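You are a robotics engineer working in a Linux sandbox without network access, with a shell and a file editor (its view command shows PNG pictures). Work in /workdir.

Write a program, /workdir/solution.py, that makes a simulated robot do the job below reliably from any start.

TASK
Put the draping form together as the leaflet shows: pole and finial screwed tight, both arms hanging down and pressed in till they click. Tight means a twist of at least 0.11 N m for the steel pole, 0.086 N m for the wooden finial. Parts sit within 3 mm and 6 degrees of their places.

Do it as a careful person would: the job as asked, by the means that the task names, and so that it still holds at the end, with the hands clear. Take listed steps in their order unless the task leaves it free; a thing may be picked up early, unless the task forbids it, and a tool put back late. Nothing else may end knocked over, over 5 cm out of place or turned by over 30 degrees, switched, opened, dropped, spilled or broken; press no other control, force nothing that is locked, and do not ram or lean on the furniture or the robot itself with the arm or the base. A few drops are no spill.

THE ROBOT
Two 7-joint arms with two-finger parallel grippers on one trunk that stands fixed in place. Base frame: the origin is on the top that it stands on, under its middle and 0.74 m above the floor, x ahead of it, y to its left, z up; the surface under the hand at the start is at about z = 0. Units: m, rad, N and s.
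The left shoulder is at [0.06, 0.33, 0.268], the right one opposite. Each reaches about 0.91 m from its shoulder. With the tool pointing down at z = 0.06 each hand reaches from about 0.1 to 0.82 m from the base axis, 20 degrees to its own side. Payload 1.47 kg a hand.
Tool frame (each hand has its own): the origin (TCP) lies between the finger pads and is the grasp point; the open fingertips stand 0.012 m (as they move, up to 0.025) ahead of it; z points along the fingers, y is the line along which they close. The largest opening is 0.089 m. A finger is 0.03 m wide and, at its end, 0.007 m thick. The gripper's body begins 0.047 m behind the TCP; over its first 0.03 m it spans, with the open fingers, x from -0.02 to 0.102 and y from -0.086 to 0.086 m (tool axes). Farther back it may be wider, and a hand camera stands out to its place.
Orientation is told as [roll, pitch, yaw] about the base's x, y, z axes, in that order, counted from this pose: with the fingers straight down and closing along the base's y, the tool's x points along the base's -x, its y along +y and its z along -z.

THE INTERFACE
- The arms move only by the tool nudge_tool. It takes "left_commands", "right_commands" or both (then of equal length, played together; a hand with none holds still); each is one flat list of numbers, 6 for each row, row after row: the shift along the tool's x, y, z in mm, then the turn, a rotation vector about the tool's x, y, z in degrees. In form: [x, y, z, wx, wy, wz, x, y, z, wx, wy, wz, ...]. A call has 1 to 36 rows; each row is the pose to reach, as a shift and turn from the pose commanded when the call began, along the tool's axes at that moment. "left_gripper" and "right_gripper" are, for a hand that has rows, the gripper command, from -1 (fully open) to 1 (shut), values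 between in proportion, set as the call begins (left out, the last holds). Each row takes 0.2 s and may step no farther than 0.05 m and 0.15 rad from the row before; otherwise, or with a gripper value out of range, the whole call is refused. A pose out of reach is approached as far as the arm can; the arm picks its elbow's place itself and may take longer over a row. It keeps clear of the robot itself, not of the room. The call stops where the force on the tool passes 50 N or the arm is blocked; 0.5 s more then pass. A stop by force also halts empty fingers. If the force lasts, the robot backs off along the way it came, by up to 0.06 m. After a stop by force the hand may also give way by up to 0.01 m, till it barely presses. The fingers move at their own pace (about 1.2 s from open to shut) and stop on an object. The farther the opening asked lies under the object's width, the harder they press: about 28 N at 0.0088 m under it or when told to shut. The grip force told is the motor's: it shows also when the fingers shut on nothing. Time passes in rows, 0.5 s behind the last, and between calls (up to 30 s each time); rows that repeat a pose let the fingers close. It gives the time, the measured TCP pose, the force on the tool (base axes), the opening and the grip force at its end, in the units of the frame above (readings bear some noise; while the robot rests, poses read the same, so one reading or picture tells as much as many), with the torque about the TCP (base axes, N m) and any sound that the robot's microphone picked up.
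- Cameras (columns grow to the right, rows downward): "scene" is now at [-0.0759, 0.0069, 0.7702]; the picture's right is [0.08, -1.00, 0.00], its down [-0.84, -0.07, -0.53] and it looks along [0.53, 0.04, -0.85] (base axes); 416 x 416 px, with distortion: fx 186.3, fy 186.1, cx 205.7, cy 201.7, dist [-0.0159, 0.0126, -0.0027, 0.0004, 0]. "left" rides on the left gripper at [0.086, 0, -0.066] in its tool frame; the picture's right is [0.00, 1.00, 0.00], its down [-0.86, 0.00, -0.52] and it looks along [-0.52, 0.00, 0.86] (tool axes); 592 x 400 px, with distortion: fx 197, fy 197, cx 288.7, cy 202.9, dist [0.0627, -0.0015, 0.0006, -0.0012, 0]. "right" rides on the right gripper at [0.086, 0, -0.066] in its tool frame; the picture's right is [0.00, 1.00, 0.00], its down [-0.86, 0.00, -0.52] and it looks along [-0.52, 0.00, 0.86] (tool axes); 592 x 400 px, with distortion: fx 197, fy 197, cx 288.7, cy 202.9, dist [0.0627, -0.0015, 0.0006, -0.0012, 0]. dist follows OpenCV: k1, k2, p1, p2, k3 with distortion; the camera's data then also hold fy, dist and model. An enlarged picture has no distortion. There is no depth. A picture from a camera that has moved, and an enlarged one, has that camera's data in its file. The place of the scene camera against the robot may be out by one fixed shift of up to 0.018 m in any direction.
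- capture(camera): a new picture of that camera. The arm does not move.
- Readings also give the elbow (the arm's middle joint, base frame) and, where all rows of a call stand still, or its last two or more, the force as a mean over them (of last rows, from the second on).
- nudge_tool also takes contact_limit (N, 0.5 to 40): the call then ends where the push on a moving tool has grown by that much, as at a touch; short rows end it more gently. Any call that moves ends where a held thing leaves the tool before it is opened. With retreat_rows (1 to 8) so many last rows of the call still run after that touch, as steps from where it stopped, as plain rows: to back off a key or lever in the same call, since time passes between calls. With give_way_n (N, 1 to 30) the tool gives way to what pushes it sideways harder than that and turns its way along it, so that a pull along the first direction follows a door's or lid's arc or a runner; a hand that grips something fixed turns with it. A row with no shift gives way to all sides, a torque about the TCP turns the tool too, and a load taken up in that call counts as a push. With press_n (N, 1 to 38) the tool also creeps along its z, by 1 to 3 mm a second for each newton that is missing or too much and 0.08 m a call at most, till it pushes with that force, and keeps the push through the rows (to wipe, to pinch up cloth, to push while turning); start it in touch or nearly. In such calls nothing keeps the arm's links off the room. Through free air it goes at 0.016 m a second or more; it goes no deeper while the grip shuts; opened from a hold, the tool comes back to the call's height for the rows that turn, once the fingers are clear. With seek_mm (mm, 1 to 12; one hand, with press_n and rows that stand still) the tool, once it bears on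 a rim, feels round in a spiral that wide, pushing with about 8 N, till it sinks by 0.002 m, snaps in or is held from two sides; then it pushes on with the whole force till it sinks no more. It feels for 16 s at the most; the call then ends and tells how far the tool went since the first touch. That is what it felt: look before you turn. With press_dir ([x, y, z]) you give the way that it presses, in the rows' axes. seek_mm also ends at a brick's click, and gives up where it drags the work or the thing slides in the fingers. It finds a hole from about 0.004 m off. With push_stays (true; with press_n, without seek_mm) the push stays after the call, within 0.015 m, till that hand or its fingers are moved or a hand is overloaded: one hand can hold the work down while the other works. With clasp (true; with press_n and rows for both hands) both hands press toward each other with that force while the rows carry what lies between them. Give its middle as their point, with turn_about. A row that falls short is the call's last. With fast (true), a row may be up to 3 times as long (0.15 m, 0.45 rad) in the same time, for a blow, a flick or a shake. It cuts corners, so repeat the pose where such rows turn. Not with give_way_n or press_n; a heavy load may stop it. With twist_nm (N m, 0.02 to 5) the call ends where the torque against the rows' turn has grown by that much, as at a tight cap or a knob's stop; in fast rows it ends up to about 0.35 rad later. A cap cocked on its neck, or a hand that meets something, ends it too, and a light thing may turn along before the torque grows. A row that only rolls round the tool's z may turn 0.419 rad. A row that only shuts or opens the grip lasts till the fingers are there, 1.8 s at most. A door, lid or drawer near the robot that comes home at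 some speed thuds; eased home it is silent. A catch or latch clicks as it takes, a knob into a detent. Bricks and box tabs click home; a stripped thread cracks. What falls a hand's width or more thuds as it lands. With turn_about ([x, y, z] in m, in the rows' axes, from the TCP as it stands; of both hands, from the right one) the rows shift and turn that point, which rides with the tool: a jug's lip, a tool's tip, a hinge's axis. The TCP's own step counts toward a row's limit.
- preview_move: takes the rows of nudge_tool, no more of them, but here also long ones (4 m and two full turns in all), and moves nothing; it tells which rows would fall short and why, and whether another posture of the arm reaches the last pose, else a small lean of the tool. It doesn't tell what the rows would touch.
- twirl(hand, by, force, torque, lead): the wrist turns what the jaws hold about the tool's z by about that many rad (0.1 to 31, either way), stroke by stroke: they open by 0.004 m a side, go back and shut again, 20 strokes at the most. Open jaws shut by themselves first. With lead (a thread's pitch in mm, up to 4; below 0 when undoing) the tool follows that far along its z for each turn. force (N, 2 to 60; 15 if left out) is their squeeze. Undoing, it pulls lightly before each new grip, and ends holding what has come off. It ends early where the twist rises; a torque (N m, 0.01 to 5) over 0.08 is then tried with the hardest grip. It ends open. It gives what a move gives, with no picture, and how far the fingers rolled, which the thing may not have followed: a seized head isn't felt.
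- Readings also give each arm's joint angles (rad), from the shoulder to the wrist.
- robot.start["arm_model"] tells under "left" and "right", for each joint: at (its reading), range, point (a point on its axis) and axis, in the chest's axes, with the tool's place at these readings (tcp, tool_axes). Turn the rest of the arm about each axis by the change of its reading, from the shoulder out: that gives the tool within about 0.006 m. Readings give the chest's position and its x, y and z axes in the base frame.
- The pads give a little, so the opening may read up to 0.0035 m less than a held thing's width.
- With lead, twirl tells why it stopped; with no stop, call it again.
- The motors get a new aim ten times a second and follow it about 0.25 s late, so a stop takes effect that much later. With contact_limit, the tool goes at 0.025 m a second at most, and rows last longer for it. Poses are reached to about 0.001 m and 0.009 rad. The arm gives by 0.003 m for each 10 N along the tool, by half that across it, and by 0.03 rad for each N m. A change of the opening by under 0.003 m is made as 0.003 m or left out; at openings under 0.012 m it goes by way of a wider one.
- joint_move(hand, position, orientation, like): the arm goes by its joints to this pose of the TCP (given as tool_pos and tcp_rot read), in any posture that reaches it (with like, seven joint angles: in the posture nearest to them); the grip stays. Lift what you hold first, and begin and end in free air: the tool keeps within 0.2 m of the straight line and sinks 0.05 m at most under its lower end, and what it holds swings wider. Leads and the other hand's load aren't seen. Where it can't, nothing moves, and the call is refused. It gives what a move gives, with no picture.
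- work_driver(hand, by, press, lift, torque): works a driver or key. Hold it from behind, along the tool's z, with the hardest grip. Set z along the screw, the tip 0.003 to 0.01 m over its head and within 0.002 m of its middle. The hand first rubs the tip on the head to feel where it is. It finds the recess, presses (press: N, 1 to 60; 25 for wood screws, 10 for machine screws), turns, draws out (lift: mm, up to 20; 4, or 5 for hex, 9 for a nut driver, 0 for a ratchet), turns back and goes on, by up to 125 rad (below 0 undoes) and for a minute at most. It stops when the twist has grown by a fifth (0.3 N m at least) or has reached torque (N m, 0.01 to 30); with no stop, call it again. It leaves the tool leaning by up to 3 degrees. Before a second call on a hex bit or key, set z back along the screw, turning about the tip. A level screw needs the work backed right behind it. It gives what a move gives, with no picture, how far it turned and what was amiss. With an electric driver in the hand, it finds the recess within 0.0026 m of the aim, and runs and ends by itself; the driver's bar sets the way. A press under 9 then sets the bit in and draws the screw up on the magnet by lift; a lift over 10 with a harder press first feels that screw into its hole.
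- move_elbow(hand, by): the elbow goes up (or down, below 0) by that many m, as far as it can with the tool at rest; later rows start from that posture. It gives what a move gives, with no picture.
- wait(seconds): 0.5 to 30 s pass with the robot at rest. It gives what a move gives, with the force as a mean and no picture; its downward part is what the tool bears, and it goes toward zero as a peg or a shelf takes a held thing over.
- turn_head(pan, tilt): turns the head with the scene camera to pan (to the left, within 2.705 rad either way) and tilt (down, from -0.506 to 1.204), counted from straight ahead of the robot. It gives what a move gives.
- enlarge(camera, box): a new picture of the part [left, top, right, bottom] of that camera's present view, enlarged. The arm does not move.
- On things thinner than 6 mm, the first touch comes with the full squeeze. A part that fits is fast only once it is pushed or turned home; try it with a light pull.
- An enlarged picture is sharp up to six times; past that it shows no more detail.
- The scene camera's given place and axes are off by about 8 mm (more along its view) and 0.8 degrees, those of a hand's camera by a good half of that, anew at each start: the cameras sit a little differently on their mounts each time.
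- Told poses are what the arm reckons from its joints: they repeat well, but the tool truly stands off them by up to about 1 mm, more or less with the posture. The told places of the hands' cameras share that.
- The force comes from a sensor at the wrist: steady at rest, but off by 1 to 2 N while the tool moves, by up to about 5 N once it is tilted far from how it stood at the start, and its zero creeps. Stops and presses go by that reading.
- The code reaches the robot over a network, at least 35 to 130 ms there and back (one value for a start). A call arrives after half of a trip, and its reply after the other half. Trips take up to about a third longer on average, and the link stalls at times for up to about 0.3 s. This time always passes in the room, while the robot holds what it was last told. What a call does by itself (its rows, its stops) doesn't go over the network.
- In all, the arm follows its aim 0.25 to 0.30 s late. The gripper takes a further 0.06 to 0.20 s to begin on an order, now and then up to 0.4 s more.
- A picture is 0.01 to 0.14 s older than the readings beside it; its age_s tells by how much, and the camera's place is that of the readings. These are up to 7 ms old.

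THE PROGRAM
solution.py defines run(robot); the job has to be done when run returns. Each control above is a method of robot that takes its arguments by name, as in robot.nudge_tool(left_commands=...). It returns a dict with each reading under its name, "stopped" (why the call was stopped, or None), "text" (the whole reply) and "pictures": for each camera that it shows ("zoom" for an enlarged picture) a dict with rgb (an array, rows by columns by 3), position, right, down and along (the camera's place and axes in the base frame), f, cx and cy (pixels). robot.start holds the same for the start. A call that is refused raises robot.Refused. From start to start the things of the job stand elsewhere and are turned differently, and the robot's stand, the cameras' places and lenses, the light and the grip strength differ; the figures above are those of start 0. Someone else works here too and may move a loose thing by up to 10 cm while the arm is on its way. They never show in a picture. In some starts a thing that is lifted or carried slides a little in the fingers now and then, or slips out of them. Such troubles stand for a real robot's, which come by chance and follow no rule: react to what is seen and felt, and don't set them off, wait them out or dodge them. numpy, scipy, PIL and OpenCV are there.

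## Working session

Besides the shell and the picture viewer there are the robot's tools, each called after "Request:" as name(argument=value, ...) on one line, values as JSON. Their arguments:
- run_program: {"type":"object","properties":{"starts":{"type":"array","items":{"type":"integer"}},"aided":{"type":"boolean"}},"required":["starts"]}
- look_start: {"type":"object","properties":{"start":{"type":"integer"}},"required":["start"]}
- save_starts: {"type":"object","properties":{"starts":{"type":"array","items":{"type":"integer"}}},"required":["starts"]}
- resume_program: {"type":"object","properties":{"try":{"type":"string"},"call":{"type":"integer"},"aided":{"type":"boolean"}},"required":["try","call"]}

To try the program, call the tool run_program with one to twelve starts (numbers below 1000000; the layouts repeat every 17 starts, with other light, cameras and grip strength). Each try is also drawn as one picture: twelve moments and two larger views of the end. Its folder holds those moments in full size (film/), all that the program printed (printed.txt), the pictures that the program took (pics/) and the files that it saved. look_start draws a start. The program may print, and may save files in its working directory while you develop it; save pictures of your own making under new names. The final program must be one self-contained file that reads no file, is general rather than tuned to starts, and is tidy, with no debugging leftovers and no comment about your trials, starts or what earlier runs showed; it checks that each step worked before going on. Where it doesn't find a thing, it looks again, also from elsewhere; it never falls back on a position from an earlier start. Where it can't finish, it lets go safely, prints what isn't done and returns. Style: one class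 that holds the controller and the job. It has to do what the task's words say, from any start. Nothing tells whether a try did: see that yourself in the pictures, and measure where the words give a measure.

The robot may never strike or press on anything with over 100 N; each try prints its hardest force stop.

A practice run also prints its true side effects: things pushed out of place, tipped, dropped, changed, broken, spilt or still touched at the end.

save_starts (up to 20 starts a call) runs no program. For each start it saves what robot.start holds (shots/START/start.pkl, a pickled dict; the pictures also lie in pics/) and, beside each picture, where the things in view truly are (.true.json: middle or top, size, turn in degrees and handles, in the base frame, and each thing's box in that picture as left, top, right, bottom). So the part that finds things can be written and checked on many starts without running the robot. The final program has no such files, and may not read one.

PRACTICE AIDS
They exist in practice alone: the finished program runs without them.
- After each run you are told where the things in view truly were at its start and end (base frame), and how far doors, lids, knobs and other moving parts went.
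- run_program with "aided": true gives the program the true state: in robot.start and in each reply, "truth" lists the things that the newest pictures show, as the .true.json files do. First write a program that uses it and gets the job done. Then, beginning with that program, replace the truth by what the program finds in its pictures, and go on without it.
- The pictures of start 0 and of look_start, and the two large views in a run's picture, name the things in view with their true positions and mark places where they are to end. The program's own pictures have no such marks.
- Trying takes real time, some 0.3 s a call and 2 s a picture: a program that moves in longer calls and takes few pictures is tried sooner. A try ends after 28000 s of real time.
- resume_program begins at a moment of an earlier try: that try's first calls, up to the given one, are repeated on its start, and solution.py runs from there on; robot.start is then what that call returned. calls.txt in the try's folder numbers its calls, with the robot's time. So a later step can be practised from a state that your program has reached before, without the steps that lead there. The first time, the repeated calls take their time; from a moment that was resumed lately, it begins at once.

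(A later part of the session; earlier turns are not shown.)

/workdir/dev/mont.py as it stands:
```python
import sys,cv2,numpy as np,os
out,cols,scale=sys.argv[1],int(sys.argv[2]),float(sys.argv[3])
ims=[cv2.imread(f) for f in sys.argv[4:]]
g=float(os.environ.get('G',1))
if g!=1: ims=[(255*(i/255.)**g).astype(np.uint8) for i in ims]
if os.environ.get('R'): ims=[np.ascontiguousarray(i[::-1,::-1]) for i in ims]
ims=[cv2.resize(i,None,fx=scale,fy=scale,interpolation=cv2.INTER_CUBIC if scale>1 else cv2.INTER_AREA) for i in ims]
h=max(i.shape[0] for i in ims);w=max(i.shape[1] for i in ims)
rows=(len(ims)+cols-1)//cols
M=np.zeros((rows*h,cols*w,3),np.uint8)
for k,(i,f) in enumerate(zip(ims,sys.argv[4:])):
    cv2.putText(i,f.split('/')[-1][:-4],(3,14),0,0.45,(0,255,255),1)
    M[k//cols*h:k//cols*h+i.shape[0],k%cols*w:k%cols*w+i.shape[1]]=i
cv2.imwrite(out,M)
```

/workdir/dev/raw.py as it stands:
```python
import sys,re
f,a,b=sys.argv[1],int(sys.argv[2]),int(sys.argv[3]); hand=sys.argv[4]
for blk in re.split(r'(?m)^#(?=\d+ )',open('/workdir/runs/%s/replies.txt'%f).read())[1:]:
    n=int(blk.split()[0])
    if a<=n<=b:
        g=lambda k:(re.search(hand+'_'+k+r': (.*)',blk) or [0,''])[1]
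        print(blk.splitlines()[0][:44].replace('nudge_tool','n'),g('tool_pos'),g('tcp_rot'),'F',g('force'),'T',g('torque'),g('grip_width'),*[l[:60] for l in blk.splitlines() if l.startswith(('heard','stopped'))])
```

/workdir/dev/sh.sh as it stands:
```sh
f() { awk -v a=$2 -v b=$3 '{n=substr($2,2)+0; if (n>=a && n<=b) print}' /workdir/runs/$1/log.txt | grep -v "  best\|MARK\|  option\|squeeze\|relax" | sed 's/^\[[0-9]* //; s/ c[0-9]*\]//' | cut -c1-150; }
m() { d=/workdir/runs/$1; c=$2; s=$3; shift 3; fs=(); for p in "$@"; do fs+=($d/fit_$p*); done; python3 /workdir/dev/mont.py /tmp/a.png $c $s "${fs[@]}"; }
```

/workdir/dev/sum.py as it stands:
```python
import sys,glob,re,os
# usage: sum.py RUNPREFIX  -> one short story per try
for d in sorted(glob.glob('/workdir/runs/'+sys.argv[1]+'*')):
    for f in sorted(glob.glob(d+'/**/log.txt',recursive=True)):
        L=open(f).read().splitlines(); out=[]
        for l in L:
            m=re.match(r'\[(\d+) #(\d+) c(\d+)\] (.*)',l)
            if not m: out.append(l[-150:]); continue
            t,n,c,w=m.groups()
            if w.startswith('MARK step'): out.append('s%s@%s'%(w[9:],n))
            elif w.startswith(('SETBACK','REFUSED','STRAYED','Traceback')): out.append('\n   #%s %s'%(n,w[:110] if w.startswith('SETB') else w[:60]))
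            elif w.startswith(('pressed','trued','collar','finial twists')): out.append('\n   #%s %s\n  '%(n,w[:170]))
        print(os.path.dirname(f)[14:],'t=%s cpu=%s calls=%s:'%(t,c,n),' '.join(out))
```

```bash
cd /workdir; sed -n '/^def grip/,$p' src/07_parts.py; cat src/10_class.py; sed -n '1,/def scenery/p' src/20_robot.py
```

```text
def grip(height, width, depth, tilt=0, aside=0, turns=AROUND, penalty=0, at=np.eye(4)):
    """Ways to hold a thing, from all the sides in turns, at a point that lies depth behind the fingertips.

    The hand leans by tilt, camera up if that is positive; aside moves the point along the pads to their lower edge."""
    tool = shift(0, 0, height) @ FINGERS_DOWN @ turn(Y * tilt * DEG) @ shift(
        aside * np.sign(tilt), 0, depth - fingertip_reach(width))
    return SimpleNamespace(tools=np.array([at @ turn(Z * angle) @ tool for angle in turns]), width=width, penalty=penalty)


GRIPS = {
    'pole': [grip(.2053, .010, .038)],
    'collar': [grip(.0105, .025, .005, tilt, .009) for tilt in (-42, -52, 60, 72)],
    'ring': [grip(.012, .054, .006, -41, .006), grip(.012, .054, .006, 61, .004)],
    'cage': [grip(.0735, .024, .0045, tilt, .008, AROUND[::4]) for tilt in (35, -35, 50)],
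    'torso': [grip(.2453, .034, .022)] + [grip(.235, .034, .010, tilt, .004, penalty=1) for tilt in (30, -30)],
    'plate': [grip(.009, .036, .0075)] + [grip(.0045, .036, .001, tilt, .011, penalty=4) for tilt in (25, -25, 40, -40)],
    'finial': [grip(.023, .027, .015)],
    'stop': [grip(.187, 0, 0, side * tilt, -.015 * (tilt < 90), [np.pi * (side < 0)], at=turn(Z * angle) @ shift(.049, 0, 0))
             for tilt in (50, 70, 90) for side in (1, -1) for angle in AROUND if abs(np.sin(angle)) > 0.7],
    'neck': [grip(.2453 - abs(tilt) * 6e-5, .037, .011, tilt, turns=np.array([-90, 90]) * DEG + skew * DEG, penalty=abs(skew) / 15)
             for tilt in (0, 30, -30, 55, -55, 80, -80) for skew in (0, 15, -15, 30, -30)],
    'shoulder': [grip(-.003, .026, .007, side * tilt, -.005 * np.cos(tilt * DEG), [np.pi * (side < 0)], (90 - tilt) / 20,
                      at=frame((0, 0, -.0129), X, Y)) for tilt in (90, 70, 50) for side in (1, -1)],
}

POLE_SHOULDER = 0.1095
THREADS = {'pole': 0.0034, 'finial': 0.006}

# For each part of the stack: what it sits on and how high, and how far above its seat it meets that part's tip.
SEATS = {'pole': ('foot', .030, .0125), 'ring': ('pole', .015, .1903), 'cage': ('pole', .0623, .0808),
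         'torso': ('pole', .1403, .065), 'plate': ('torso', .2453, .0167), 'finial': ('torso', .2543, .0077)}



class Setback(Exception):
    """A step did not work out as it should."""


class DrapingFormJob:
    """Sees, plans and moves both arms to put the draping form together."""

    def __init__(self, robot):
        self.robot = robot
        self.now = {key: value for key, value in robot.start.items() if key != 'pictures'}
        self.random = np.random.default_rng(0)
        self.arms = {hand: self.read_arm(hand) for hand in HANDS}
        self.aims = {hand: self.tool(hand) for hand in HANDS}
        self.mounts = {camera: np.eye(4) for camera in (*HANDS, 'scene')}
        self.lenses = dict(robot.start['pictures'])
        self.things = {}
        self.form = ['foot']
        self.held = {hand: None for hand in HANDS}
        self.table = np.eye(4)
        self.walls = []
        self.lost = set()
        self.overviews = {}
        self.hints = {hand: self.joints(hand) for hand in HANDS}
        self.pressing = None
        self.berths = dict(self.aims)
        self.shunned = {hand: [] for hand in HANDS}

    def note(self, *words):
        pass

    @staticmethod
    def kind(name):
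        return PARTS[name.split()[0]]

    # ---- Talking to the robot ----

    def call(self, control, **arguments):
        reply = getattr(self.robot, control)(**arguments)
        self.now.update({key: value for key, value in reply.items() if key != 'pictures'})
        for hand, load in self.held.items():
            if load is not None and self.opening(hand) < 0.003:
                self.held[hand], self.aims[hand] = None, self.tool(hand)
                self.things[load[0]] = self.fallen(load[0], self.tool(hand) @ load[1])
                raise Setback(f'the {load[0]} slipped out of the fingers')
        return reply

    def tool(self, hand):
        rotation = np.eye(4)
        rotation[:3, :3] = Rotation.from_euler('xyz', self.now[hand + '_tcp_rot']).as_matrix()
        return shift(self.now[hand + '_tool_pos']) @ rotation @ FINGERS_DOWN

    def joints(self, hand):
        return np.array(self.now[hand + '_joint angles'], float)

    def opening(self, hand):
        return self.now[hand + '_grip_width']

    def force(self, hand):
        return np.array(self.now[hand + '_force'], float)

    def nudge(self, hand, rows, **options):
        """Plays rows, given as poses in the tool's present frame, and keeps track of where the arm is aimed."""
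        numbers = [np.r_[row[:3, 3] / MM, rotation_vector(row) / DEG] for row in rows]
        reply = self.call('nudge_tool', **{hand + '_commands': np.ravel(numbers).tolist()}, **options)
        self.aim_at(hand, self.aims[hand] @ rows[-1])
        if reply['stopped'] or 'press_n' in options:
            self.aims[hand][:3, 3] = self.tool(hand)[:3, 3]
        return reply

    def aim_at(self, hand, pose):
        error = inverse(pose) @ self.tool(hand)
        near = np.linalg.norm(error[:3, 3]) < 0.03 and np.linalg.norm(rotation_vector(error)) < 0.025
        self.aims[hand] = pose.copy() if near else self.tool(hand)
        if np.linalg.norm(error[:3, 3]) > 0.004:
            self.aims[hand][:3, 3] = self.tool(hand)[:3, 3]

    def glide(self, hand, goal, step=0.02, rest=0, **options):
        """Moves the tool straight to a pose; the reply tells whether something stopped it."""
        way = inverse(self.aims[hand]) @ goal
        count = int(np.ceil(max(np.linalg.norm(way[:3, 3]) / step, np.linalg.norm(rotation_vector(way)) / 0.1, 1)))
        rows = [blend(np.eye(4), way, min(index / count, 1)) for index in range(1, count + rest + 1)]
        while True:
            reply = self.nudge(hand, rows[:36], **options)
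            if len(rows) <= 36 or reply['stopped']:
                return reply
            rows = [inverse(rows[35]) @ row for row in rows[36:]]

    def slide(self, hand, offset, **options):
        """Shifts the tool by an offset in the base frame."""
        return self.glide(hand, shift(offset) @ self.aims[hand], **options)

    def slide_both(self, offsets):
        """Shifts both tools at once, each by a small offset in the base frame."""
        reply = self.call('nudge_tool', **{
            hand + '_commands': np.r_[offset @ self.aims[hand][:3, :3] / MM, 0, 0, 0].tolist() * 2
            for hand, offset in offsets.items()})
        for hand, offset in offsets.items():
            self.aims[hand] = shift(offset) @ self.aims[hand]
        return reply

    def rest(self, hand):
        return self.nudge(hand, [np.eye(4)] * 2)

    def steer(self, hand, point, target, slack=0.5 * MM):
        """Brings a point that rides with the tool onto a target, as nearly as the friction in the joints allows."""
        for share in (1, 0.8, 0.6):
            error = target - place(self.tool(hand), point)
            if np.linalg.norm(error) < slack:
                break
            self.slide(hand, share * error, step=0.01, rest=1)

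    def set_opening(self, hand, width):
        command = float(np.clip(1 - 2 * width / FULL_OPENING, -1, 1))
        return self.nudge(hand, [np.eye(4)], **{hand + '_gripper': command})

    # ---- Kinematics ----

    def read_arm(self, hand):
        """The arm's joints as twists about its stretched posture."""
        model = self.now['arm_model'][hand]
        chest = shift(self.now['chest position'])
        chest[:3, :3] = np.array(self.now['chest axes']).T
        tool = shift(model['tcp'])
        tool[:3, :3] = Rotation.from_matrix(np.array(model['tool_axes']).T).as_matrix()
        undo, points, axes, twists = chest, [], [], []
        for point, axis, angle in zip(model['point'], unit(model['axis']), model['at']):
            points.append(place(undo, point))
            axes.append(undo[:3, :3] @ axis)
            undo = undo @ shift(point) @ turn(-angle * axis) @ inverse(shift(point))
            twist = np.zeros((4, 4))
            twist[:3, :3] = np.cross(np.eye(3), axes[-1])
            twist[:3, 3] = np.cross(points[-1], axes[-1])
            twists.append(twist)
        mirror = np.array([1, 1 if hand == 'right' else -1, 1])
        limits = np.array(model['range'])
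        limits[1, 0] = max(limits[1, 0], -1.3)
        return SimpleNamespace(points=np.array(points), axes=np.array(axes), twists=np.array(twists),
                               tool=undo @ tool, limits=limits,
                               balls=points[0] + ARM_BALLS[:, 1:4] * mirror)

    def links(self, hand, postures):
        """For each posture, how each link has moved from the stretched one; the last entry is the tool's pose."""
        arm = self.arms[hand]
        poses = np.empty((len(postures), 9, 4, 4))
        poses[:, 0] = np.eye(4)
        for joint, twist in enumerate(arm.twists):
            angle = postures[:, joint, None, None]
            poses[:, joint + 1] = poses[:, joint] @ (
                np.eye(4) + np.sin(angle) * twist + (1 - np.cos(angle)) * (twist @ twist))
        poses[:, 8] = poses[:, 7] @ arm.tool
        return poses

    def solve(self, hand, goals, postures, rounds):
        """Moves each posture to its goal; gives the postures, which of them arrived and how freely they move."""
        arm = self.arms[hand]
        postures, busy = postures.copy(), np.arange(len(postures))
        freedom = np.zeros(len(postures))
        for _ in range(rounds):
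            poses = self.links(hand, postures[busy])
            tool = poses[:, 8]
            error = np.c_[goals[busy, :3, 3] - tool[:, :3, 3],
                          0.25 * rotation_vector(goals[busy, :3, :3] @ tool[:, :3, :3].transpose(0, 2, 1))]
            axes = np.einsum('njab,jb->nja', poses[:, :7, :3, :3], arm.axes)
            points = np.einsum('njab,jb->nja', poses[:, :7, :3, :3], arm.points) + poses[:, :7, :3, 3]
            jacobian = np.concatenate([np.cross(axes, tool[:, None, :3, 3] - points), 0.25 * axes], axis=2)
            square = jacobian.transpose(0, 2, 1) @ jacobian
            done = np.linalg.norm(error, axis=1) < 3e-4
            if done.any():
                freedom[busy[done]] = np.sqrt(np.maximum(np.linalg.eigvalsh(square[done])[:, 0], 1e-12))
            busy = busy[~done]
            if not len(busy):
                break
            step = (jacobian[~done] @ np.linalg.solve(square[~done] + 4e-4 * np.eye(6), error[~done, :, None]))[..., 0]
            step *= np.minimum(1, 0.5 / np.abs(step).max(axis=1, keepdims=True))
            postures[busy] = np.clip(postures[busy] + step, arm.limits[:, 0] + 0.2, arm.limits[:, 1] - 0.2)
        return postures, freedom > 0, freedom

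    def seeds(self, hand, goals, count):
        """Starting postures for each goal: the present one, the last one planned, and random ones with the elbow up."""
        arm = self.arms[hand]
        wrist = goals[:, :3, 3] - 0.25 * goals[:, :3, 2] - arm.points[0]
        seeds = self.random.uniform((-.9, -.8, -.9, .8, -2.8, -1.2, -2.8), (.9, .8, .9, 2.6, 2.8, 2.6, 2.8),
                                    (len(goals), count, 7))
        seeds[:, :, 0] += np.arctan2(wrist[:, 1], wrist[:, 0])[:, None] * arm.axes[0, 2]
        seeds[:, 0], seeds[:, 1] = self.joints(hand), self.hints[hand]
        return seeds

    # ---- Keeping clear ----

    def hand_balls(self, opening, load=None):
        """Balls round the gripper in the tool frame, and which of them are meant to touch the work."""
        half, tip = opening / 2, fingertip_reach(opening)
        body = [ball for side in (-1, 1) for ball in (
            (0, side * (half + .009), tip - .05, .015), (0, side * (half * .5 + .022), -.046, .016),
            (0, side * (half * .72 + .044), -.05 - half * .3, .012))]
        fingers = [(x, side * (half + y), tip - z, radius) for side in (-1, 1) for x in (-.008, .008)
                   for y, z, radius in ((.004, .007, .007), (.007, .019, .009), (.007, .033, .009))]
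        if load is not None:
            name, grip = load
            balls = np.array(self.kind(name).balls, float)
            fingers += np.c_[place(grip, balls[:, :3]), balls[:, 3]].tolist()
        balls = np.vstack([HAND_BALLS, body, fingers])
        return balls, np.arange(len(balls)) >= len(balls) - len(fingers)

    def arm_balls(self, hand, postures, hand_balls):
        """Centres and radii of all balls of an arm, and the link of each."""
        link = np.r_[ARM_BALLS[:, 0].astype(int), np.full(len(hand_balls), 8)]
        poses = self.links(hand, postures)[:, link]
        local = np.vstack([self.arms[hand].balls, hand_balls[:, :3]])
        centres = np.einsum('nsab,sb->nsa', poses[..., :3, :3], local) + poses[..., :3, 3]
        return centres, np.r_[ARM_BALLS[:, 4], hand_balls[:, 3]], link

    def standing_balls(self, hand, posture=None, balls=None):
        """Centres and radii of an arm's balls, with its load, as it stands now or in the given posture."""
        posture = self.joints(hand) if posture is None else posture
        balls = self.hand_balls(self.opening(hand), self.held[hand])[0] if balls is None else balls
        centres, radii, _ = self.arm_balls(hand, posture[None], balls)
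        return centres[0], radii

    def scenery(self, things=None):
```

```bash
cd /workdir; python3 - <<'EOF'
s=open('dev/sum.py').read()
s=s.replace("            elif w.startswith(('SETBACK','REFUSED','STRAYED','Traceback'))","            elif w.startswith(('REFUSED','STRAYED')):\n                if not out or not out[-1].startswith(w[:3]+'#'): out.append(w[:3]+'#'+n)\n                else: out[-1]+='+'\n            elif w.startswith(('SETBACK','Traceback'))")
s=s.replace("out.append('\\n   #%s %s\\n  '%(n,w[:170]))","out.append('<%s>'%(w[:12]+' '+' '.join(re.findall(r'\\[[^\\]]*\\]',w)[0].split()[-3:]) if w.startswith(('collar','finial')) else w[:18]))")
open('dev/sum.py','w').write(s)
EOF
source dev/sh.sh; f 029_start72 404 475; python3 dev/raw.py 029_start72 424 431 right | cut -c1-200 | tail -12
```

```text
#409 refresh 0.7965 236 [3.11 -0.83 0.03] []
#419 inspected plate [0.681 0.4347 0.6809 0.4329 0] 0.5922 [0.17 0.0952 -0] [0.00 0.00 1.00]
#419 tilt plate 0
#425 close look plate 0.6399 0.6399 286 [-0.1903 0.028 -0.096]
#427 close look plate 0.7658 0.6307 555 [-0.0745 -0.4546 0.1474]
#430 closed plate 0.0348 27.4 [-0.10 1.00 1.10] [-0.0466 -0.1405 0.3789]
#430 SETBACK the neck plate the plate slipped out of the fingers
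#438 refresh 0.7831 238 [2.88 -0.76 0.03] []
#449 inspected plate [0.6489 0.4269 0.6489 0.3658 0] 0.5739 [0.1692 0.0966 0.0001] [0.00 0.00 1.00]
#449 tilt plate 0
#455 close look plate 0.6399 0.6399 286 [-0.5409 -0.2648 -0.0966]
#457 close look plate 0.7223 0.5895 551 [0.054 -0.3798 0.1212]
#460 closed plate 0.0348 27.5 [0.40 1.00 0.90] [0.1846 0.5288 0.4695]
#462 load plate 0.6604 226 [-2.65 0.98 2.36] [-0.0539 -0.6557 0.0725]
#463 SETBACK the neck plate the plate slipped out of the fingers
#468 refresh 0.7672 236 [3.02 -1.08 0.03] []
#468 inspected plate [0] None None None
#468 SETBACK the neck plate the plate is not where it was
#472 refresh 0.7852 238 [3.18 -0.98 0.03] ['plate']
424 n {} [0.2702, -0.4987, 0.4996] [-0.002, -0.004, -1.573] F [0.3, 0.2, -0.1] T [-0.05, 0.05, 0.0] 0.0887
425 enlarge {'camera': 'left', 'box': [243,    F  T  
426 n {} [0.2702, -0.4987, 0.4996] [-0.002, -0.004, -1.573] F [0.4, 0.0, -0.1] T [-0.02, 0.07, 0.0] 0.0887
427 enlarge {'camera': 'left', 'box': [240,    F  T  
428 n {} [0.2702, -0.4986, 0.4996] [-0.002, -0.004, -1.573] F [0.5, -0.1, -0.4] T [-0.01, 0.08, 0.0] 0.0887
429 n {'contact_limit': 5} [0.2702, -0.4987, 0.4996] [-0.002, -0.004, -1.573] F [0.3, 0.0, -0.2] T [-0.01, 0.05, 0.0] 0.0887
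430 n {'left_gripper': 1.0} [0.2702, -0.4987, 0.4996] [-0.002, -0.004, -1.573] F [0.2, 0.0, -0.2] T [-0.02, 0.05, 0.01] 0.0887
431 joint_move {'hand': 'left', 'position':  [0.2702, -0.4987, 0.4996] [-0.002, -0.004, -1.573] F [0.3, 0.0, -0.1] T [-0.01, 0.06, 0.0] 0.0887
```

```bash
cd /workdir; cat src/35_finding.py
```

```text
    # ---- Finding things ----

    @staticmethod
    def likeness(view, colour):
        """How near each pixel comes to a colour, from 0 to 1. The bluest part of the picture is taken for the table."""
        if not hasattr(view, 'tints'):
            red, green, blue = np.log(cv2.GaussianBlur(view.rgb.astype(np.float32), (0, 0), 0.8) + 4).transpose(2, 0, 1)
            tints = np.dstack([red - green, blue - green, green])
            view.tints = tints - np.median(tints[blue - red >= np.percentile(blue - red, 75)], axis=0)
        middle, spread = np.array(COLOURS[colour], np.float32)
        return 1 / (1 + ((((view.tints - middle) / spread) ** 2).sum(axis=2) / 5) ** 3)

    def sample(self, view, image, points, outside=0.0):
        """The values of an image of this view where these points of the room appear."""
        spots = self.pixels(view.lens, place(inverse(self.eye(view)), points)).clip(-9, 9999)
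        return ndimage.map_coordinates(image, np.moveaxis(spots, -1, 0)[::-1], order=0, cval=outside)

    def covered(self, view, names=()):
        """The part of a picture that the robot or one of the named things takes up."""
        mask, inward = np.zeros(view.rgb.shape[:2], np.uint8), inverse(self.eye(view))
        ball = unit(np.random.default_rng(0).normal(size=(150, 3)))
        clouds = [centre + radius * ball for centre, radius in zip(*view.balls)]
        for cloud in clouds + [place(self.things[name], self.kind(name).points) for name in names]:
            cloud = place(inward, cloud)
            if cloud[:, 2].min() > 0.02:
                cv2.fillConvexPoly(mask, cv2.convexHull(self.pixels(view.lens, cloud).astype(np.int32)), 1)
        return mask > 0

    def find_table(self, view):
        """Finds the table's top. The room's walls run along its far edge and its right one."""
        votes = np.where(self.covered(view), 0, (self.likeness(view, 'table') > 0.5) - 0.15).astype(np.float32)
        steps = np.arange(-1.3, 1.3, 0.01)
        grid = np.dstack([*np.meshgrid(steps, steps), np.zeros((len(steps),) * 2)])
        best = -np.inf
        for angle in np.arange(-140, -39, 1.5) * DEG:
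            sums = cv2.boxFilter(self.sample(view, votes, place(turn(Z * angle), grid)), -1,
                                 tuple(np.rint(TABLE_SIZE / 0.01).astype(int).tolist()), borderType=cv2.BORDER_CONSTANT)
            if sums.max() > best:
                best, self.table = sums.max(), turn(Z * angle) @ shift(grid.reshape(-1, 3)[sums.argmax()])
        right, far = TABLE_SIZE / 2
        self.walls = [box((-2, far, 0), (2, 2, 2), self.table), box((right + 0.05, -2, 0), (2, 2, 2), self.table)]

    def on_table(self, spots, margin=0.0):
        return (np.abs(place(inverse(self.table), spots)[..., :2]) < TABLE_SIZE / 2 - margin).all(axis=-1)

    def attitudes(self, name):
        """All the ways in which a thing can rest on the table with its middle over the origin."""
        kind, poses = self.kind(name), []
        for rest in kind.rests:
            span = kind.period if abs(rest[2, 2]) > 0.999 else 2 * np.pi
            reach = np.linalg.norm(place(rest, kind.points - kind.middle)[:, :2], axis=1).max()
            count = int(span * reach / (2.5 * kind.grain)) + 1
            poses += [self.resting(name, turn(Z * span * index / count) @ rest, np.zeros(3)) for index in range(count)]
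        return poses

    def colour_map(self, view, name, scale):
        """Where a picture looks like a thing; what is known to be something else is left undecided.

        Bare steel has little colour of its own, so it has to stand out from what is round it as well."""
        colour = self.kind(name).colour
        likeness = self.likeness(view, colour)
        if colour == 'steel':
            around = cv2.medianBlur(view.rgb, 2 * int(np.clip(0.02 * scale, 2, 60)) + 1)
            step = np.log(cv2.GaussianBlur(view.rgb.astype(np.float32), (0, 0), 0.8) + 4) - np.log(around + np.float32(4))
            likeness *= 1 - np.exp(-((step[..., 0] - step[..., 2]) / 0.13) ** 2 - (step[..., 1] / 0.22) ** 2)
        others = [other for other, pose in self.things.items() if pose is not None and other != name
                  and self.kind(other).colour in (colour, 'paper') and self.kind(other).colour != 'steel']
        return np.where(self.covered(view, others), 0.2, likeness).astype(np.float32)

    def placements(self, view, name, colours, spots, blur):
        """Poses at these spots of the table in which a thing matches the colours and the edges, the best first."""
        kind, inward, found = self.kind(name), inverse(self.eye(view)), []
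        soft = cv2.GaussianBlur(cv2.dilate(colours, np.ones((int(blur) + 1,) * 2)), (0, 0), blur / 2)
        wide = cv2.dilate(soft, np.ones((int(blur * (1 + 2 * kind.radius / kind.grain)),) * 2))
        spots = spots[self.sample(view, wide, spots + kind.middle[2] * Z * (len(kind.rests) == 1)) > 0.4]
        for attitude in self.attitudes(name):
            left = spots
            for number, least in ((3, 0.15), (12, 0.25), (48, 0.3)):
                shade = self.sample(view, soft, left[:, None] + place(attitude, kind.samples[:number]), 0.2).mean(axis=1)
                left, shade = left[shade > least], shade[shade > least]
            for _ in range(3):
                if not len(left):
                    break
                best = left[shade.argmax()]
                near = np.linalg.norm(left - best, axis=1) < 0.08
                tried = np.flatnonzero(near)[np.argsort(-shade[near])[:200]]
                edge, share, normals = self.outline(view, kind.skin, inward @ shift(best) @ attitude, spacing=3 * blur)
                if len(edge) > 8:
                    ends = place(attitude, kind.skin.edges[edge, :2])
                    points = place(inward, (ends[:, 0] + share[:, None] * (ends[:, 1] - ends[:, 0]))[:, None] + left[tried])
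                    contrast = self.contrast(view, self.pixels(view.lens, points), normals, blur)
                    merit = shade[tried] * np.minimum(contrast / 0.4, 1).mean(axis=0)
                    found.append((merit.max(), shift(left[tried[merit.argmax()]]) @ attitude))
                left, shade = left[~near], shade[~near]
        return [pose for _, pose in sorted(found, key=lambda item: -item[0])]

    def search(self, view, name, middle=(0.3, 0, 0), reach=0.75):
        """Guesses at where a thing lies within reach of a point of the table, the best first."""
        kind = self.kind(name)
        scale = view.lens[0, 0] / np.linalg.norm(self.eye(view)[:3, 3] - middle)
        blur = float(np.clip(np.rint(0.6 * kind.grain * scale), 1, 12))
        colours = self.colour_map(view, name, scale)
        steps = np.arange(-reach, reach, kind.grain)
        spots = np.stack(np.meshgrid(steps + middle[0], steps + middle[1], [0]), -1).reshape(-1, 3)
        guesses = []
        for pose in self.perches(view, name) or self.placements(view, name, colours, spots[self.on_table(spots, 0.04)], blur):
            rivals = [guess for guess in guesses
                      if np.linalg.norm(place(guess.pose, kind.middle) - place(pose, kind.middle)) < 0.6 * kind.radius]
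            if len(guesses) < 12 and len(rivals) < 4 and all(
                    np.linalg.norm(rotation_vector(inverse(rival.pose) @ pose)) > 0.5 for rival in rivals):
                guesses.append(self.loose_guess(name, pose))
        for guess in guesses:
            self.fit([view], [guess], [max(step * blur, 2.5) for step in (4, 2.5, 1.5, 0.8, 0)])
            guess.merit = guess.score * self.distinctness(view, guess, colours, blur) * self.likelihood(guess)
        return sorted(guesses, key=lambda guess: -guess.merit)

    def distinctness(self, view, guess, colours, blur):
        """How much more a picture has a thing's colour within the guess's outline than just outside it."""
        kind, inward = self.kind(guess.names[0]), inverse(self.eye(view)) @ guess.pose
        mask = np.zeros(colours.shape, np.uint8)
        corners = self.pixels(view.lens, place(inward, kind.points)).clip(-9999, 9999)
        cv2.fillConvexPoly(mask, cv2.convexHull(corners.astype(np.int32)), 1)
        rim = cv2.dilate(mask, np.ones((int(8 * blur) + 1,) * 2)) > cv2.dilate(mask, np.ones((int(2 * blur) + 1,) * 2))
        inside = self.sample(view, cv2.dilate(colours, np.ones((3, 3))), place(guess.pose, kind.samples), 0.2).mean()
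        return np.sqrt(max(inside - colours[rim].sum() / max(rim.sum(), 1), 0))

    def likelihood(self, guess):
        """Less than one for a part that lies otherwise than such parts are laid out."""
        return 1 if guess.names[0].split()[0] in ('arm', 'finial') or guess.pose[2, 2] > 0.99 else 0.8

    def perches(self, view, name):
        """The pose of the pole on a peg of its block, as a list that is empty unless the picture shows it there."""
        if name != 'pole' or self.things.get('block') is None:
            return []
        pole = self.best_fit([view], [self.loose_guess(name, self.things['block'] @ shift(along, 0, .016))
                                      for along in (-.03, .03)], (14, 8, 4, 2.5))
        return [pole.pose] * int(pole.score > 0.5 and pole.count > 15)

    def loose_guess(self, name, pose):
        """A guess for a thing that rests on the table."""
        kind = self.kind(name)
        if name.startswith('arm'):
            return self.guess(name, pose, (5, 5, .3, 12, 0, 4), pivot=shift(place(pose @ LIMB, (0, 0, -.075))) @ turn(Z * bearing((pose @ LIMB)[:3, 2])))
        upright = abs(pose[2, 2]) > 0.99
        return self.guess(name, pose, (kind.grain / MM * 2,) * 2 + ((.3, 0, 0, 5 * (kind.period > 0)) if upright else (.5, 3, 3, 8)))

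    def overview(self, vantage, scale=3):
        """A picture of the table from the head, or of a part of it from a hand held high; None if there is none."""
        if vantage not in self.overviews:
            camera, spot = vantage
            for hand in HANDS:
                if hand != camera:
                    self.park(hand)
            if spot is None:
                view = self.panorama(camera, [(x, y, z) for x in (0, .75) for y in (-.6, .6) for z in (0, .27)], scale)
            else:
                view = None if self.held[camera] else self.look_at(
                    camera, np.array(spot), .25, self.lookouts(np.array(spot), (.48, .54), np.array([62, 74, 86]) * DEG, AROUND), THINGS)
            self.overviews[vantage] = view
        return self.overviews[vantage]

    def locate(self, names):
        """Looks for things all over the table: from the head, and from the hands for as long as one is in doubt."""
        merits = dict.fromkeys(names, 0.35)
        self.things.update(dict.fromkeys(names))
        self.lost |= set(names)
        for vantage in VANTAGES:
            doubtful = [name for name in names if merits[name] < 0.6]
            view = self.overview(vantage) if doubtful else None
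            for name in doubtful if view is not None else ():
                for guess in self.search(view, name)[:1]:
                    self.note('  located', vantage[0], name, guess.merit, guess.pose[:3, 3])
                    if guess.merit > merits[name]:
                        merits[name], self.things[name] = guess.merit, guess.pose
        self.lost -= set(names)

    def confirmed(self, view, name):
        """A thing's pose as fitted anew to a picture, and whether the picture agrees with it; None if it can't tell."""
        guess = self.loose_guess(name, self.things[name])
        self.fit([view], [guess], (14, 8, 4, 2.5))
        return guess.pose, None if guess.count < 12 or 0.3 < guess.score < 0.55 else guess.score > 0.3

    def loose(self):
        return [name for name in THINGS if self.things.get(name) is not None and name not in self.form]

    def align_head(self):
        """Finds how the head's camera really sits, from the foot as a hand's camera has measured it."""
        view = self.overview(VANTAGES[0])
        for seen in self.search(view, 'foot', self.things['foot'][:3, 3], 0.07)[:1]:
            self.mounts['scene'] = inverse(view.told) @ shift((self.things['foot'] - seen.pose)[:3, 3]) @ self.eye(view)
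            self.fit([view], [self.guess('foot', self.things['foot'], np.zeros(6))], camera='scene')

    def survey(self):
        """Finds the table and all that is on it, and checks the cameras against each other."""
        self.find_table(self.capture('scene'))
        self.lost, self.overviews = set(THINGS), {}
        for hand in HANDS:
            self.slide(hand, Z * max(0.45 - self.tool(hand)[2, 3], 0), step=0.04)
        self.call('turn_head', pan=0, tilt=1.0)
        self.lenses['scene'] = self.call('capture', camera='scene')['pictures']['scene']
        self.locate(['foot'])
        if self.things['foot'] is None:
            raise Setback('the foot was not found')
        middle = self.things['foot'][:3, 3]
        view = self.look_from_near(middle, 0.16, 0, ['foot'])
        for guess in self.search(view, 'foot', middle, 0.07)[:1] if view is not None else ():
            self.things['foot'] = guess.pose
            self.align_head()
        self.locate(THINGS[1:])
        self.mark('located')
        if any(self.things[name] is None for name in ('leaflet', 'torso', 'pole', 'cage')):
            raise Setback('not all of the tall things were found')
        for hand in HANDS:
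            self.calibrate(hand)
        self.align_head()
        self.locate(THINGS[1:])

    def refresh(self):
        """Checks in a new picture from the head that all is where it was, and looks for what is not."""
        self.overviews = {}
        view = self.overview(VANTAGES[0], scale=2)
        self.overviews = {}
        form = self.form_guess((6, 6, .5, 0, 0, 0))
        self.fit([view], [form])
        moved = [name for name in THINGS if name not in self.form and self.holder(name) is None
                 and (self.things[name] is None or self.confirmed(view, name)[1] is False)]
        self.note('refresh', form.score, form.count, (form.pose - self.things['foot'])[:3, 3] / MM, moved)
        if form.count > 30 and form.score < 0.3:
            self.find_form()
        self.locate(moved)

    def find_form(self):
        stack = {name: self.things.pop(name) for name in self.form}
        self.locate(['foot'])
        found = self.things['foot']
        self.things.update(stack)
        if found is None:
            raise Setback('the foot was not found')
        self.move_form(found)

    def inspect(self, name):
        """Measures from close by, and from two sides, where a loose thing is and how it lies."""
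        kind, views, guesses = self.kind(name), [], []
        if self.things[name] is None:
            raise Setback(f'the {name} was not found')
        for reach in (0.12, 0.04):
            middle = place(self.things[name], kind.middle)
            view = self.look_from_near(middle, kind.radius, 0.8 * reach - 0.01, [name, 'block'], *views)
            if view is None:
                break
            if not views:
                self.update_neighbours(view, name)
            views.append(view)
            guesses += [guess for guess in self.search(view, name, middle * (1, 1, 0), reach)[:4] if guess.merit > 0.2]
            if not guesses:
                break
            self.things[name] = guesses[0].pose
        for guess in guesses:
            guess.spread[2] = 5 * MM if name in ('finial', 'pole') else guess.spread[2]
            self.fit(views, [guess], (30, 20, 14, 8, 4, 2.5))
        best = max(guesses, key=lambda guess: (guess.score + guess.worst) * self.likelihood(guess), default=None)
        best = best and self.polish(views, best)
        self.note('inspected', name, np.array([guess.score for guess in guesses] + [0]), best and best.worst, best and best.pose[:3, 3], best and best.pose[:3, 2])
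        self.things[name] = best.pose if best is not None and best.worst > 0.4 else None
        if self.things[name] is None:
            raise Setback(f'the {name} is not where it was')

    def update_neighbours(self, view, name):
        """Takes from a close picture of one thing what it shows of the others."""
        for other in self.loose():
            pose, agreed = self.confirmed(view, other)
            if agreed and other != name:
                self.things[other] = pose
            elif (name, other) == ('pole', 'block'):
                for guess in self.search(view, other, pose[:3, 3], 0.12)[:1]:
                    self.things[other] = guess.pose if guess.merit > 0.5 else self.things[other]
```

```bash
cd /workdir; python3 dev/raw.py 029_start72 428 433 left | cut -c1-200;  python3 dev/raw.py 029_start72 459 467 left | cut -c1-200; grep -n "heard" runs/029_start72/replies.txt | head; sed -n '425,436p;458,470p' runs/029_start72/calls.txt | cut -c1-150
```

```text
428 n {} [0.1698, 0.0948, 0.0601] [0.0, -0.436, 1.567] F [0.0, 0.8, 1.3] T [-0.25, 0.01, -0.01] 0.0479
429 n {'contact_limit': 5} [0.1698, 0.095, 0.0299] [0.0, -0.436, 1.569] F [0.2, 1.2, 1.0] T [-0.27, 0.04, 0.0] 0.0479
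430 n {'left_gripper': 1.0} [0.1699, 0.0951, 0.0299] [0.0, -0.436, 1.569] F [-0.1, 1.0, 1.1] T [-0.24, 0.03, -0.01] 0.0348
431 joint_move {'hand': 'left', 'position':  [0.2968, -0.0547, 0.2066] [-0.225, -0.172, 1.415] F [-0.1, 1.0, 0.6] T [-0.2, 0.02, -0.06] 0.0
432 joint_move {'hand': 'left', 'position':  [0.4456, 0.0934, 0.2467] [-0.141, -0.107, 2.232] F [-0.1, 1.1, 0.7] T [-0.22, 0.0, -0.03] 0.0
433 joint_move {'hand': 'left', 'position':  [0.4376, 0.4061, 0.3925] [-0.145, -0.049, 3.107] F [-0.5, 0.5, 0.7] T [-0.13, -0.07, -0.02] 0.0
459 n {'contact_limit': 5} [0.1682, 0.0961, 0.0298] [-0.002, -0.435, 1.573] F [0.3, 0.9, 1.1] T [-0.25, 0.05, 0.01] 0.0485
460 n {'left_gripper': 1.0} [0.1682, 0.0961, 0.0298] [-0.002, -0.433, 1.573] F [0.4, 1.0, 0.9] T [-0.28, 0.06, 0.02] 0.0348
461 n {} [0.168, 0.0956, 0.1056] [-0.002, -0.433, 1.573] F [0.2, 0.9, 0.3] T [-0.23, 0.04, 0.01] 0.0348
462 enlarge {'camera': 'left', 'box': [238,    F  T  
463 joint_move {'hand': 'left', 'position':  [0.2896, 0.0945, 0.5186] [0.044, -0.326, 1.489] F [0.2, 0.9, 0.4] T [-0.22, 0.03, 0.0] 0.0348
464 joint_move {'hand': 'left', 'position':  [0.1985, 0.5612, 0.4997] [0.005, 0.005, 2.358] F [-0.2, 0.9, 1.2] T [-0.16, 0.0, 0.0] 0.0
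465 capture {'camera': 'scene'}   F  T  
466 enlarge {'camera': 'scene', 'box': [0, 1   F  T  
467 enlarge {'camera': 'scene', 'box': [104,   F  T  
425 657.5 s enlarge
426 659.0 s nudge_tool
427 659.0 s enlarge
428 660.0 s nudge_tool
429 662.2 s nudge_tool
430 663.4 s nudge_tool
431 664.9 s nudge_tool
432 667.4 s joint_move
433 668.6 s joint_move
434 670.8 s joint_move
435 672.9 s joint_move
436 672.9 s capture
458 701.2 s enlarge
459 702.1 s nudge_tool
460 704.1 s nudge_tool
461 705.5 s nudge_tool
462 707.9 s nudge_tool
463 707.9 s enlarge
464 710.9 s joint_move
465 712.2 s joint_move
466 714.4 s joint_move
467 714.4 s capture
468 714.5 s enlarge
469 714.5 s enlarge
470 714.6 s enlarge
```

View /workdir/runs/029_start72/film.png

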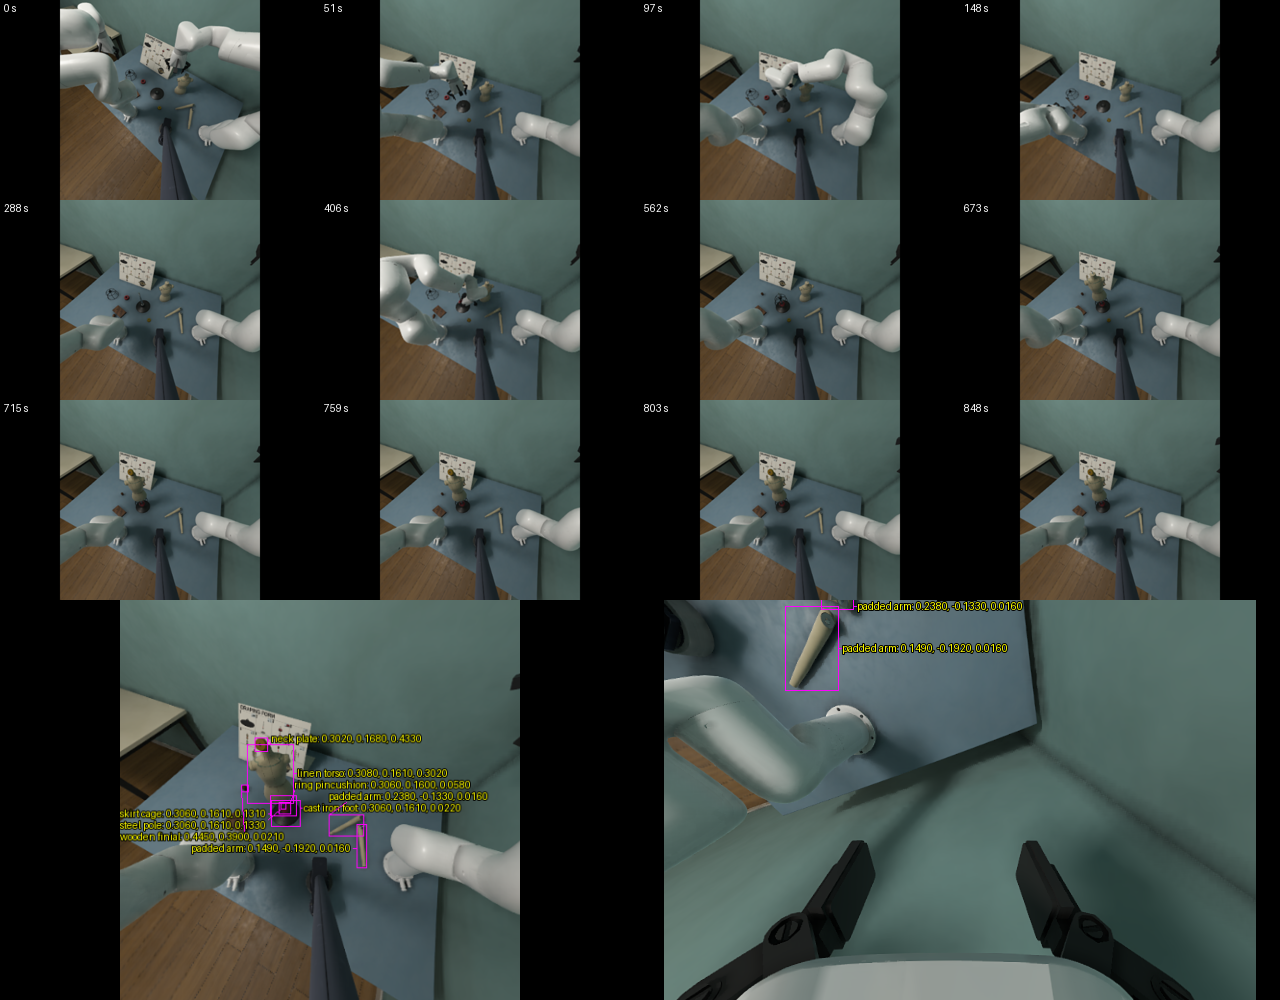

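```bash
cd /workdir; grep -H "slipped\|cannot be seen in" runs/*/log.txt | sed 's/runs.//; s/.log.txt//' | cut -c1-130; ls -d runs/02[4-9]* | wc -l; grep -h "left the tool\|leaves the tool\|left the fingers" runs/*/replies.txt | cut -c1-200 | sort | uniq -c | head
```

```text
025_start35:[210 #143 c30] SETBACK screwing the pole on the pole slipped out of the fingers
026_start51:[419 #242 c42] SETBACK the cage the cage slipped out of the fingers
026_start53:[176 #115 c21] SETBACK screwing the pole on the pole slipped out of the fingers
026_start59:[739 #508 c77] SETBACK the finial the finial slipped out of the fingers
026_start62:    raise Setback(f'the {load[0]} slipped out of the fingers')
026_start62:<run_path>.Setback: the cage slipped out of the fingers
027_start54:[230 #151 c41] SETBACK making room the plate slipped out of the fingers
027_start54:[278 #184 c48] SETBACK making room the plate slipped out of the fingers
027_start54:[331 #218 c54] SETBACK making room the plate slipped out of the fingers
027_start54:[676 #430 c85] SETBACK the cage the cage slipped out of the fingers
027_start63:[499 #292 c81] SETBACK the pincushion the ring slipped out of the fingers
027_start63:[819 #525 c122] SETBACK the neck plate the plate slipped out of the fingers
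028_start69:[1165 #643 c150] SETBACK the finial the finial cannot be seen in the fingers
028_start69:[1176 #654 c153] SETBACK the finial the finial cannot be seen in the fingers
028_start69:[1183 #660 c155] SETBACK the finial the finial cannot be seen in the fingers
028_start69:[1195 #671 c159] SETBACK the finial the finial cannot be seen in the fingers
028_start70:[1137 #613 c137] SETBACK the first arm the arm 1 slipped out of the fingers
029_start72:[665 #430 c118] SETBACK the neck plate the plate slipped out of the fingers
029_start72:[712 #463 c123] SETBACK the neck plate the plate slipped out of the fingers
28
      1 stopped (left hand): the held thing left the tool; the commanded pose is now the measured one
      1 stopped in row 9 (left hand): the held thing left the tool; the commanded pose is now the measured one
```

```bash
cd /workdir; source dev/sh.sh; f 029_start74 131 230 | grep -v REFUSED | head -50; grep -m3 REFUSED runs/029_start74/log.txt;  grep REFUSED runs/029_start74/log.txt | sed -n '5p;9p;13p;17p'; f 029_start74 749 840; grep -A3 "#7[56][0-9] .*\(spin\|option\|best\)" runs/029_start74/log.txt | tail -12 | cut -c1-140
```

```text
#131 calibrated right 4 0.8993 [0.1215 0.1284 0.0002] [-0.52 1.93 2.95] [-0.1868 -0.0465 0.2286]
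#131   located scene leaflet 0.7008 [0.6304 0.2002 0.0001]
#131   located scene torso 0.7966 [0.367 -0.1075 -0]
#131   located scene block 0.8409 [0.2242 0.2748 -0]
#131   located scene pole 0.6562 [0.247 0.2947 0.016]
#131   located scene cage 0.873 [0.4109 0.3827 0.0001]
#131   located scene ring 0.7076 [0.3779 0.1523 -0]
#131   located scene finial 0 [0.5356 -0.141 0.0094]
#131   located scene plate 0.9299 [0.1438 -0.0438 -0]
#131   located scene arm 1 0.9111 [0.2621 -0.1524 0.0261]
#131   located scene arm 2 0.8709 [0.1859 -0.2471 0.0264]
#131   located left finial 0.8375 [0.2022 0.3806 0.0093]
#141 refresh 0.9663 81 [0.0994 0.4354 -0.0013] []
#148 inspected finial [0.9717 0.4165 0.4226 0.3121 0.967 0.3966 0.4536 0.3096 0] 0.9643 [0.2028 0.3789 0.0093] [-0.7235 -0.6608 0.1997]
#148 tilt finial 78.48
#154 close look finial 0.9228 0.9228 228 [0.7682 -0.3649 -0.7089]
#156 close look finial 0.9288 0.9169 469 [0.0398 0.0908 0.1607]
#159 closed finial 0.0267 27.1 [0.1 0.2 0.7] [-0.3058 0.3572 0.3337]
#161 load finial 0.8146 236 [-0.0344 0.1773 0.2807] [0.0053 -0.0526 0.0828]
#163 SETBACK making room no place was found for the finial
#170 refresh 0.963 81 [0.2054 0.2395 0.0035] []
#170 SETBACK making room no place was found for the finial
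#175 load finial 0.9312 239 [-2.29 0.93 0.19] [0.0003 0.0988 0.0088]
#176 set down finial -0.04875 [0.10 -0.20 1.00] [0.8548 0.4902 0.1705]
#179 close look finial 0.9475 0.9475 232 [-0.13 -0.02 -1.00]
#189 refresh 0.9877 81 [0.0524 0.3373 -0.0016] []
#198 inspected finial [0.8907 0.39 0.3364 0.3028 0.8842 0.2993 0.3575 0.3397 0] 0.8743 [0.2238 -0.0396 0.0084] [0.8442 0.497 0.2008]
#198 tilt finial 78.42
#203 close look finial 0.9487 0.9487 157 [0.5312 0.1192 0.3455]
#205 close look finial 0.9402 0.9326 300 [-0.0265 0.0018 -0.0157]
#208 closed finial 0.026 27.4 [0.70 -0.10 1.20] [-0.1134 0.6258 0.0896]
#210 load finial 1 94 [-0.70 -1.72 -0.48] [4.62 -0.24 5.18]
#215 load finial 0.9888 89 [-1.70 3.11 1.51] [-6.57 0.21 -7.48]
#217 set down finial -0.809 [0.9 0.5 0.3] [0.0001 0.0003 1]
#220 close look finial 0.5169 0.5169 118 [0.8296 0.8506 -0.1515]
#220 tilt finial 0.3535
#228 inspected arm 2 [0.8448 0.754 0.4553 0.453 0.8409 0.6022 0.4659 0.4681 0] 0.8551 [0.1886 -0.2515 0.0249] [-0.0588 -0.5097 0.8584]
[222 #162 c49] REFUSED it found no way there; nothing moved [1.12 -0.93 -1.13 2.73 2.29 -1.02 -1.62] [1.15 -0.43 -0.99 2.57 1.03 -0.12 -1.35]
[222 #162 c49] REFUSED it found no way there; nothing moved [1.12 -0.93 -1.13 2.73 2.29 -1.02 -1.62] [1.10 -0.65 -1.04 2.49 0.84 -0.20 -1.45]
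[222 #162 c49] REFUSED it found no way there; nothing moved [1.12 -0.93 -1.13 2.73 2.29 -1.02 -1.62] [1.15 -0.43 -0.99 2.57 1.02 -0.13 -1.34]
[224 #163 c49] REFUSED it found no way there; nothing moved [1.31 -0.78 -1.02 2.60 1.62 -0.49 -1.35] [1.45 -0.76 -0.87 2.58 0.75 0.13 -1.14]
[224 #163 c49] REFUSED it found no way there; nothing moved [1.31 -0.78 -1.02 2.60 1.62 -0.49 -1.35] [1.38 -0.43 -0.87 2.58 0.93 0.13 -0.14]
[224 #163 c50] REFUSED it found no way there; nothing moved [1.31 -0.78 -1.02 2.60 1.62 -0.49 -1.35] [1.32 -0.46 -0.88 2.56 1.04 0.09 -0.54]
[224 #163 c50] REFUSED it found no way there; nothing moved [1.31 -0.78 -1.02 2.60 1.62 -0.49 -1.35] [1.28 -0.06 -0.97 2.43 0.71 0.66 -0.20]
#749 hangs 0.8517 100 [0.51 4.89 -0.30] [0.2535 -0.0968 0.2483]
#759 refresh 0.7218 351 [0.75 -2.68 0.02] []
#768 inspected arm 2 [0.7064 0.6258 0.3965 0.3562 0.7411 0.6363 0.4232 0.4298 0] 0.5653 [0.1866 -0.2521 0.0244] [-0.0598 -0.5431 0.8375]
#768 SETBACK the second arm no way was found to mount arm 2
#778 refresh 0.7051 351 [0.76 -2.96 0.00] []
#787 inspected arm 2 [0.7898 0.663 0.4864 0.4987 0.7913 0.6949 0.3666 0.4373 0] 0.663 [0.1872 -0.2523 0.0248] [-0.0755 -0.5946 0.8005]
#787   spin left 2.418 -3.142 1
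#795 upper 0.7282 474 [0.76 1.49 0.04] [0.17 0.02 4.03]
#800 spun -180 [0.00 -1.00 0.40] [0.2 -0.05 -0.02]
#803 upper 0.6743 470 [0.8908 -0.8553 -0.0155] [-0.3119 -0.5308 -0.2428]
#812 close look arm 2 0.8782 0.8782 202 [1.72 0.41 0.54]
#814 close look arm 2 0.8743 0.8562 406 [-0.05 0.1039 0.1498]
#816 SETBACK the second arm the fingers were held up on their way to the arm 2
#828 refresh 0.7313 353 [0.03 -3.25 -0.03] []
#839 inspected arm 2 [0.7016 0.5275 0.4299 0.5021 0.4956 0.4121 0.4732 0.3561 0] 0.5713 [0.1876 -0.2533 0.0247] [-0.0701 -0.5314 0.8442]
#839 SETBACK the second arm no way was found to mount arm 2
[1286 #750 c210]   best right 48 30 0.8646 [-0.79 -0.52 -0.13 1.71 -0.07 1.95 2.21]
[1290 #759 c211] refresh 0.7218 351 [0.75 -2.68 0.02] []
[1290 #759 c212]   best right 430 157 3.55 [0.89 -0.56 -0.01 2.55 0.02 1.38 0.09]
[1298 #763 c214]   best right 430 153 5.122 [2.53 -0.82 0.15 2.48 -0.01 1.69 -0.53]
[1306 #768 c216] inspected arm 2 [0.7064 0.6258 0.3965 0.3562 0.7411 0.6363 0.4232 0.4298 0] 0.5653 [0.1866 -0.2521 0.0244] [-0.0598 -0.5431
[1306 #768 c217] SETBACK the second arm no way was found to mount arm 2
[1306 #768 c217] MARK setback_11_0
[1306 #768 c217]   best right 48 30 1.024 [-0.38 -0.57 -0.34 1.70 -0.20 1.98 -0.75]
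[1314 #778 c217] refresh 0.7051 351 [0.76 -2.96 0.00] []
[1314 #778 c218]   best right 430 162 3.409 [0.06 -0.70 0.55 2.56 0.33 1.47 -0.15]
[1320 #782 c221]   best right 432 155 4.617 [2.45 -0.71 0.02 2.42 -0.08 1.64 -0.41]
```

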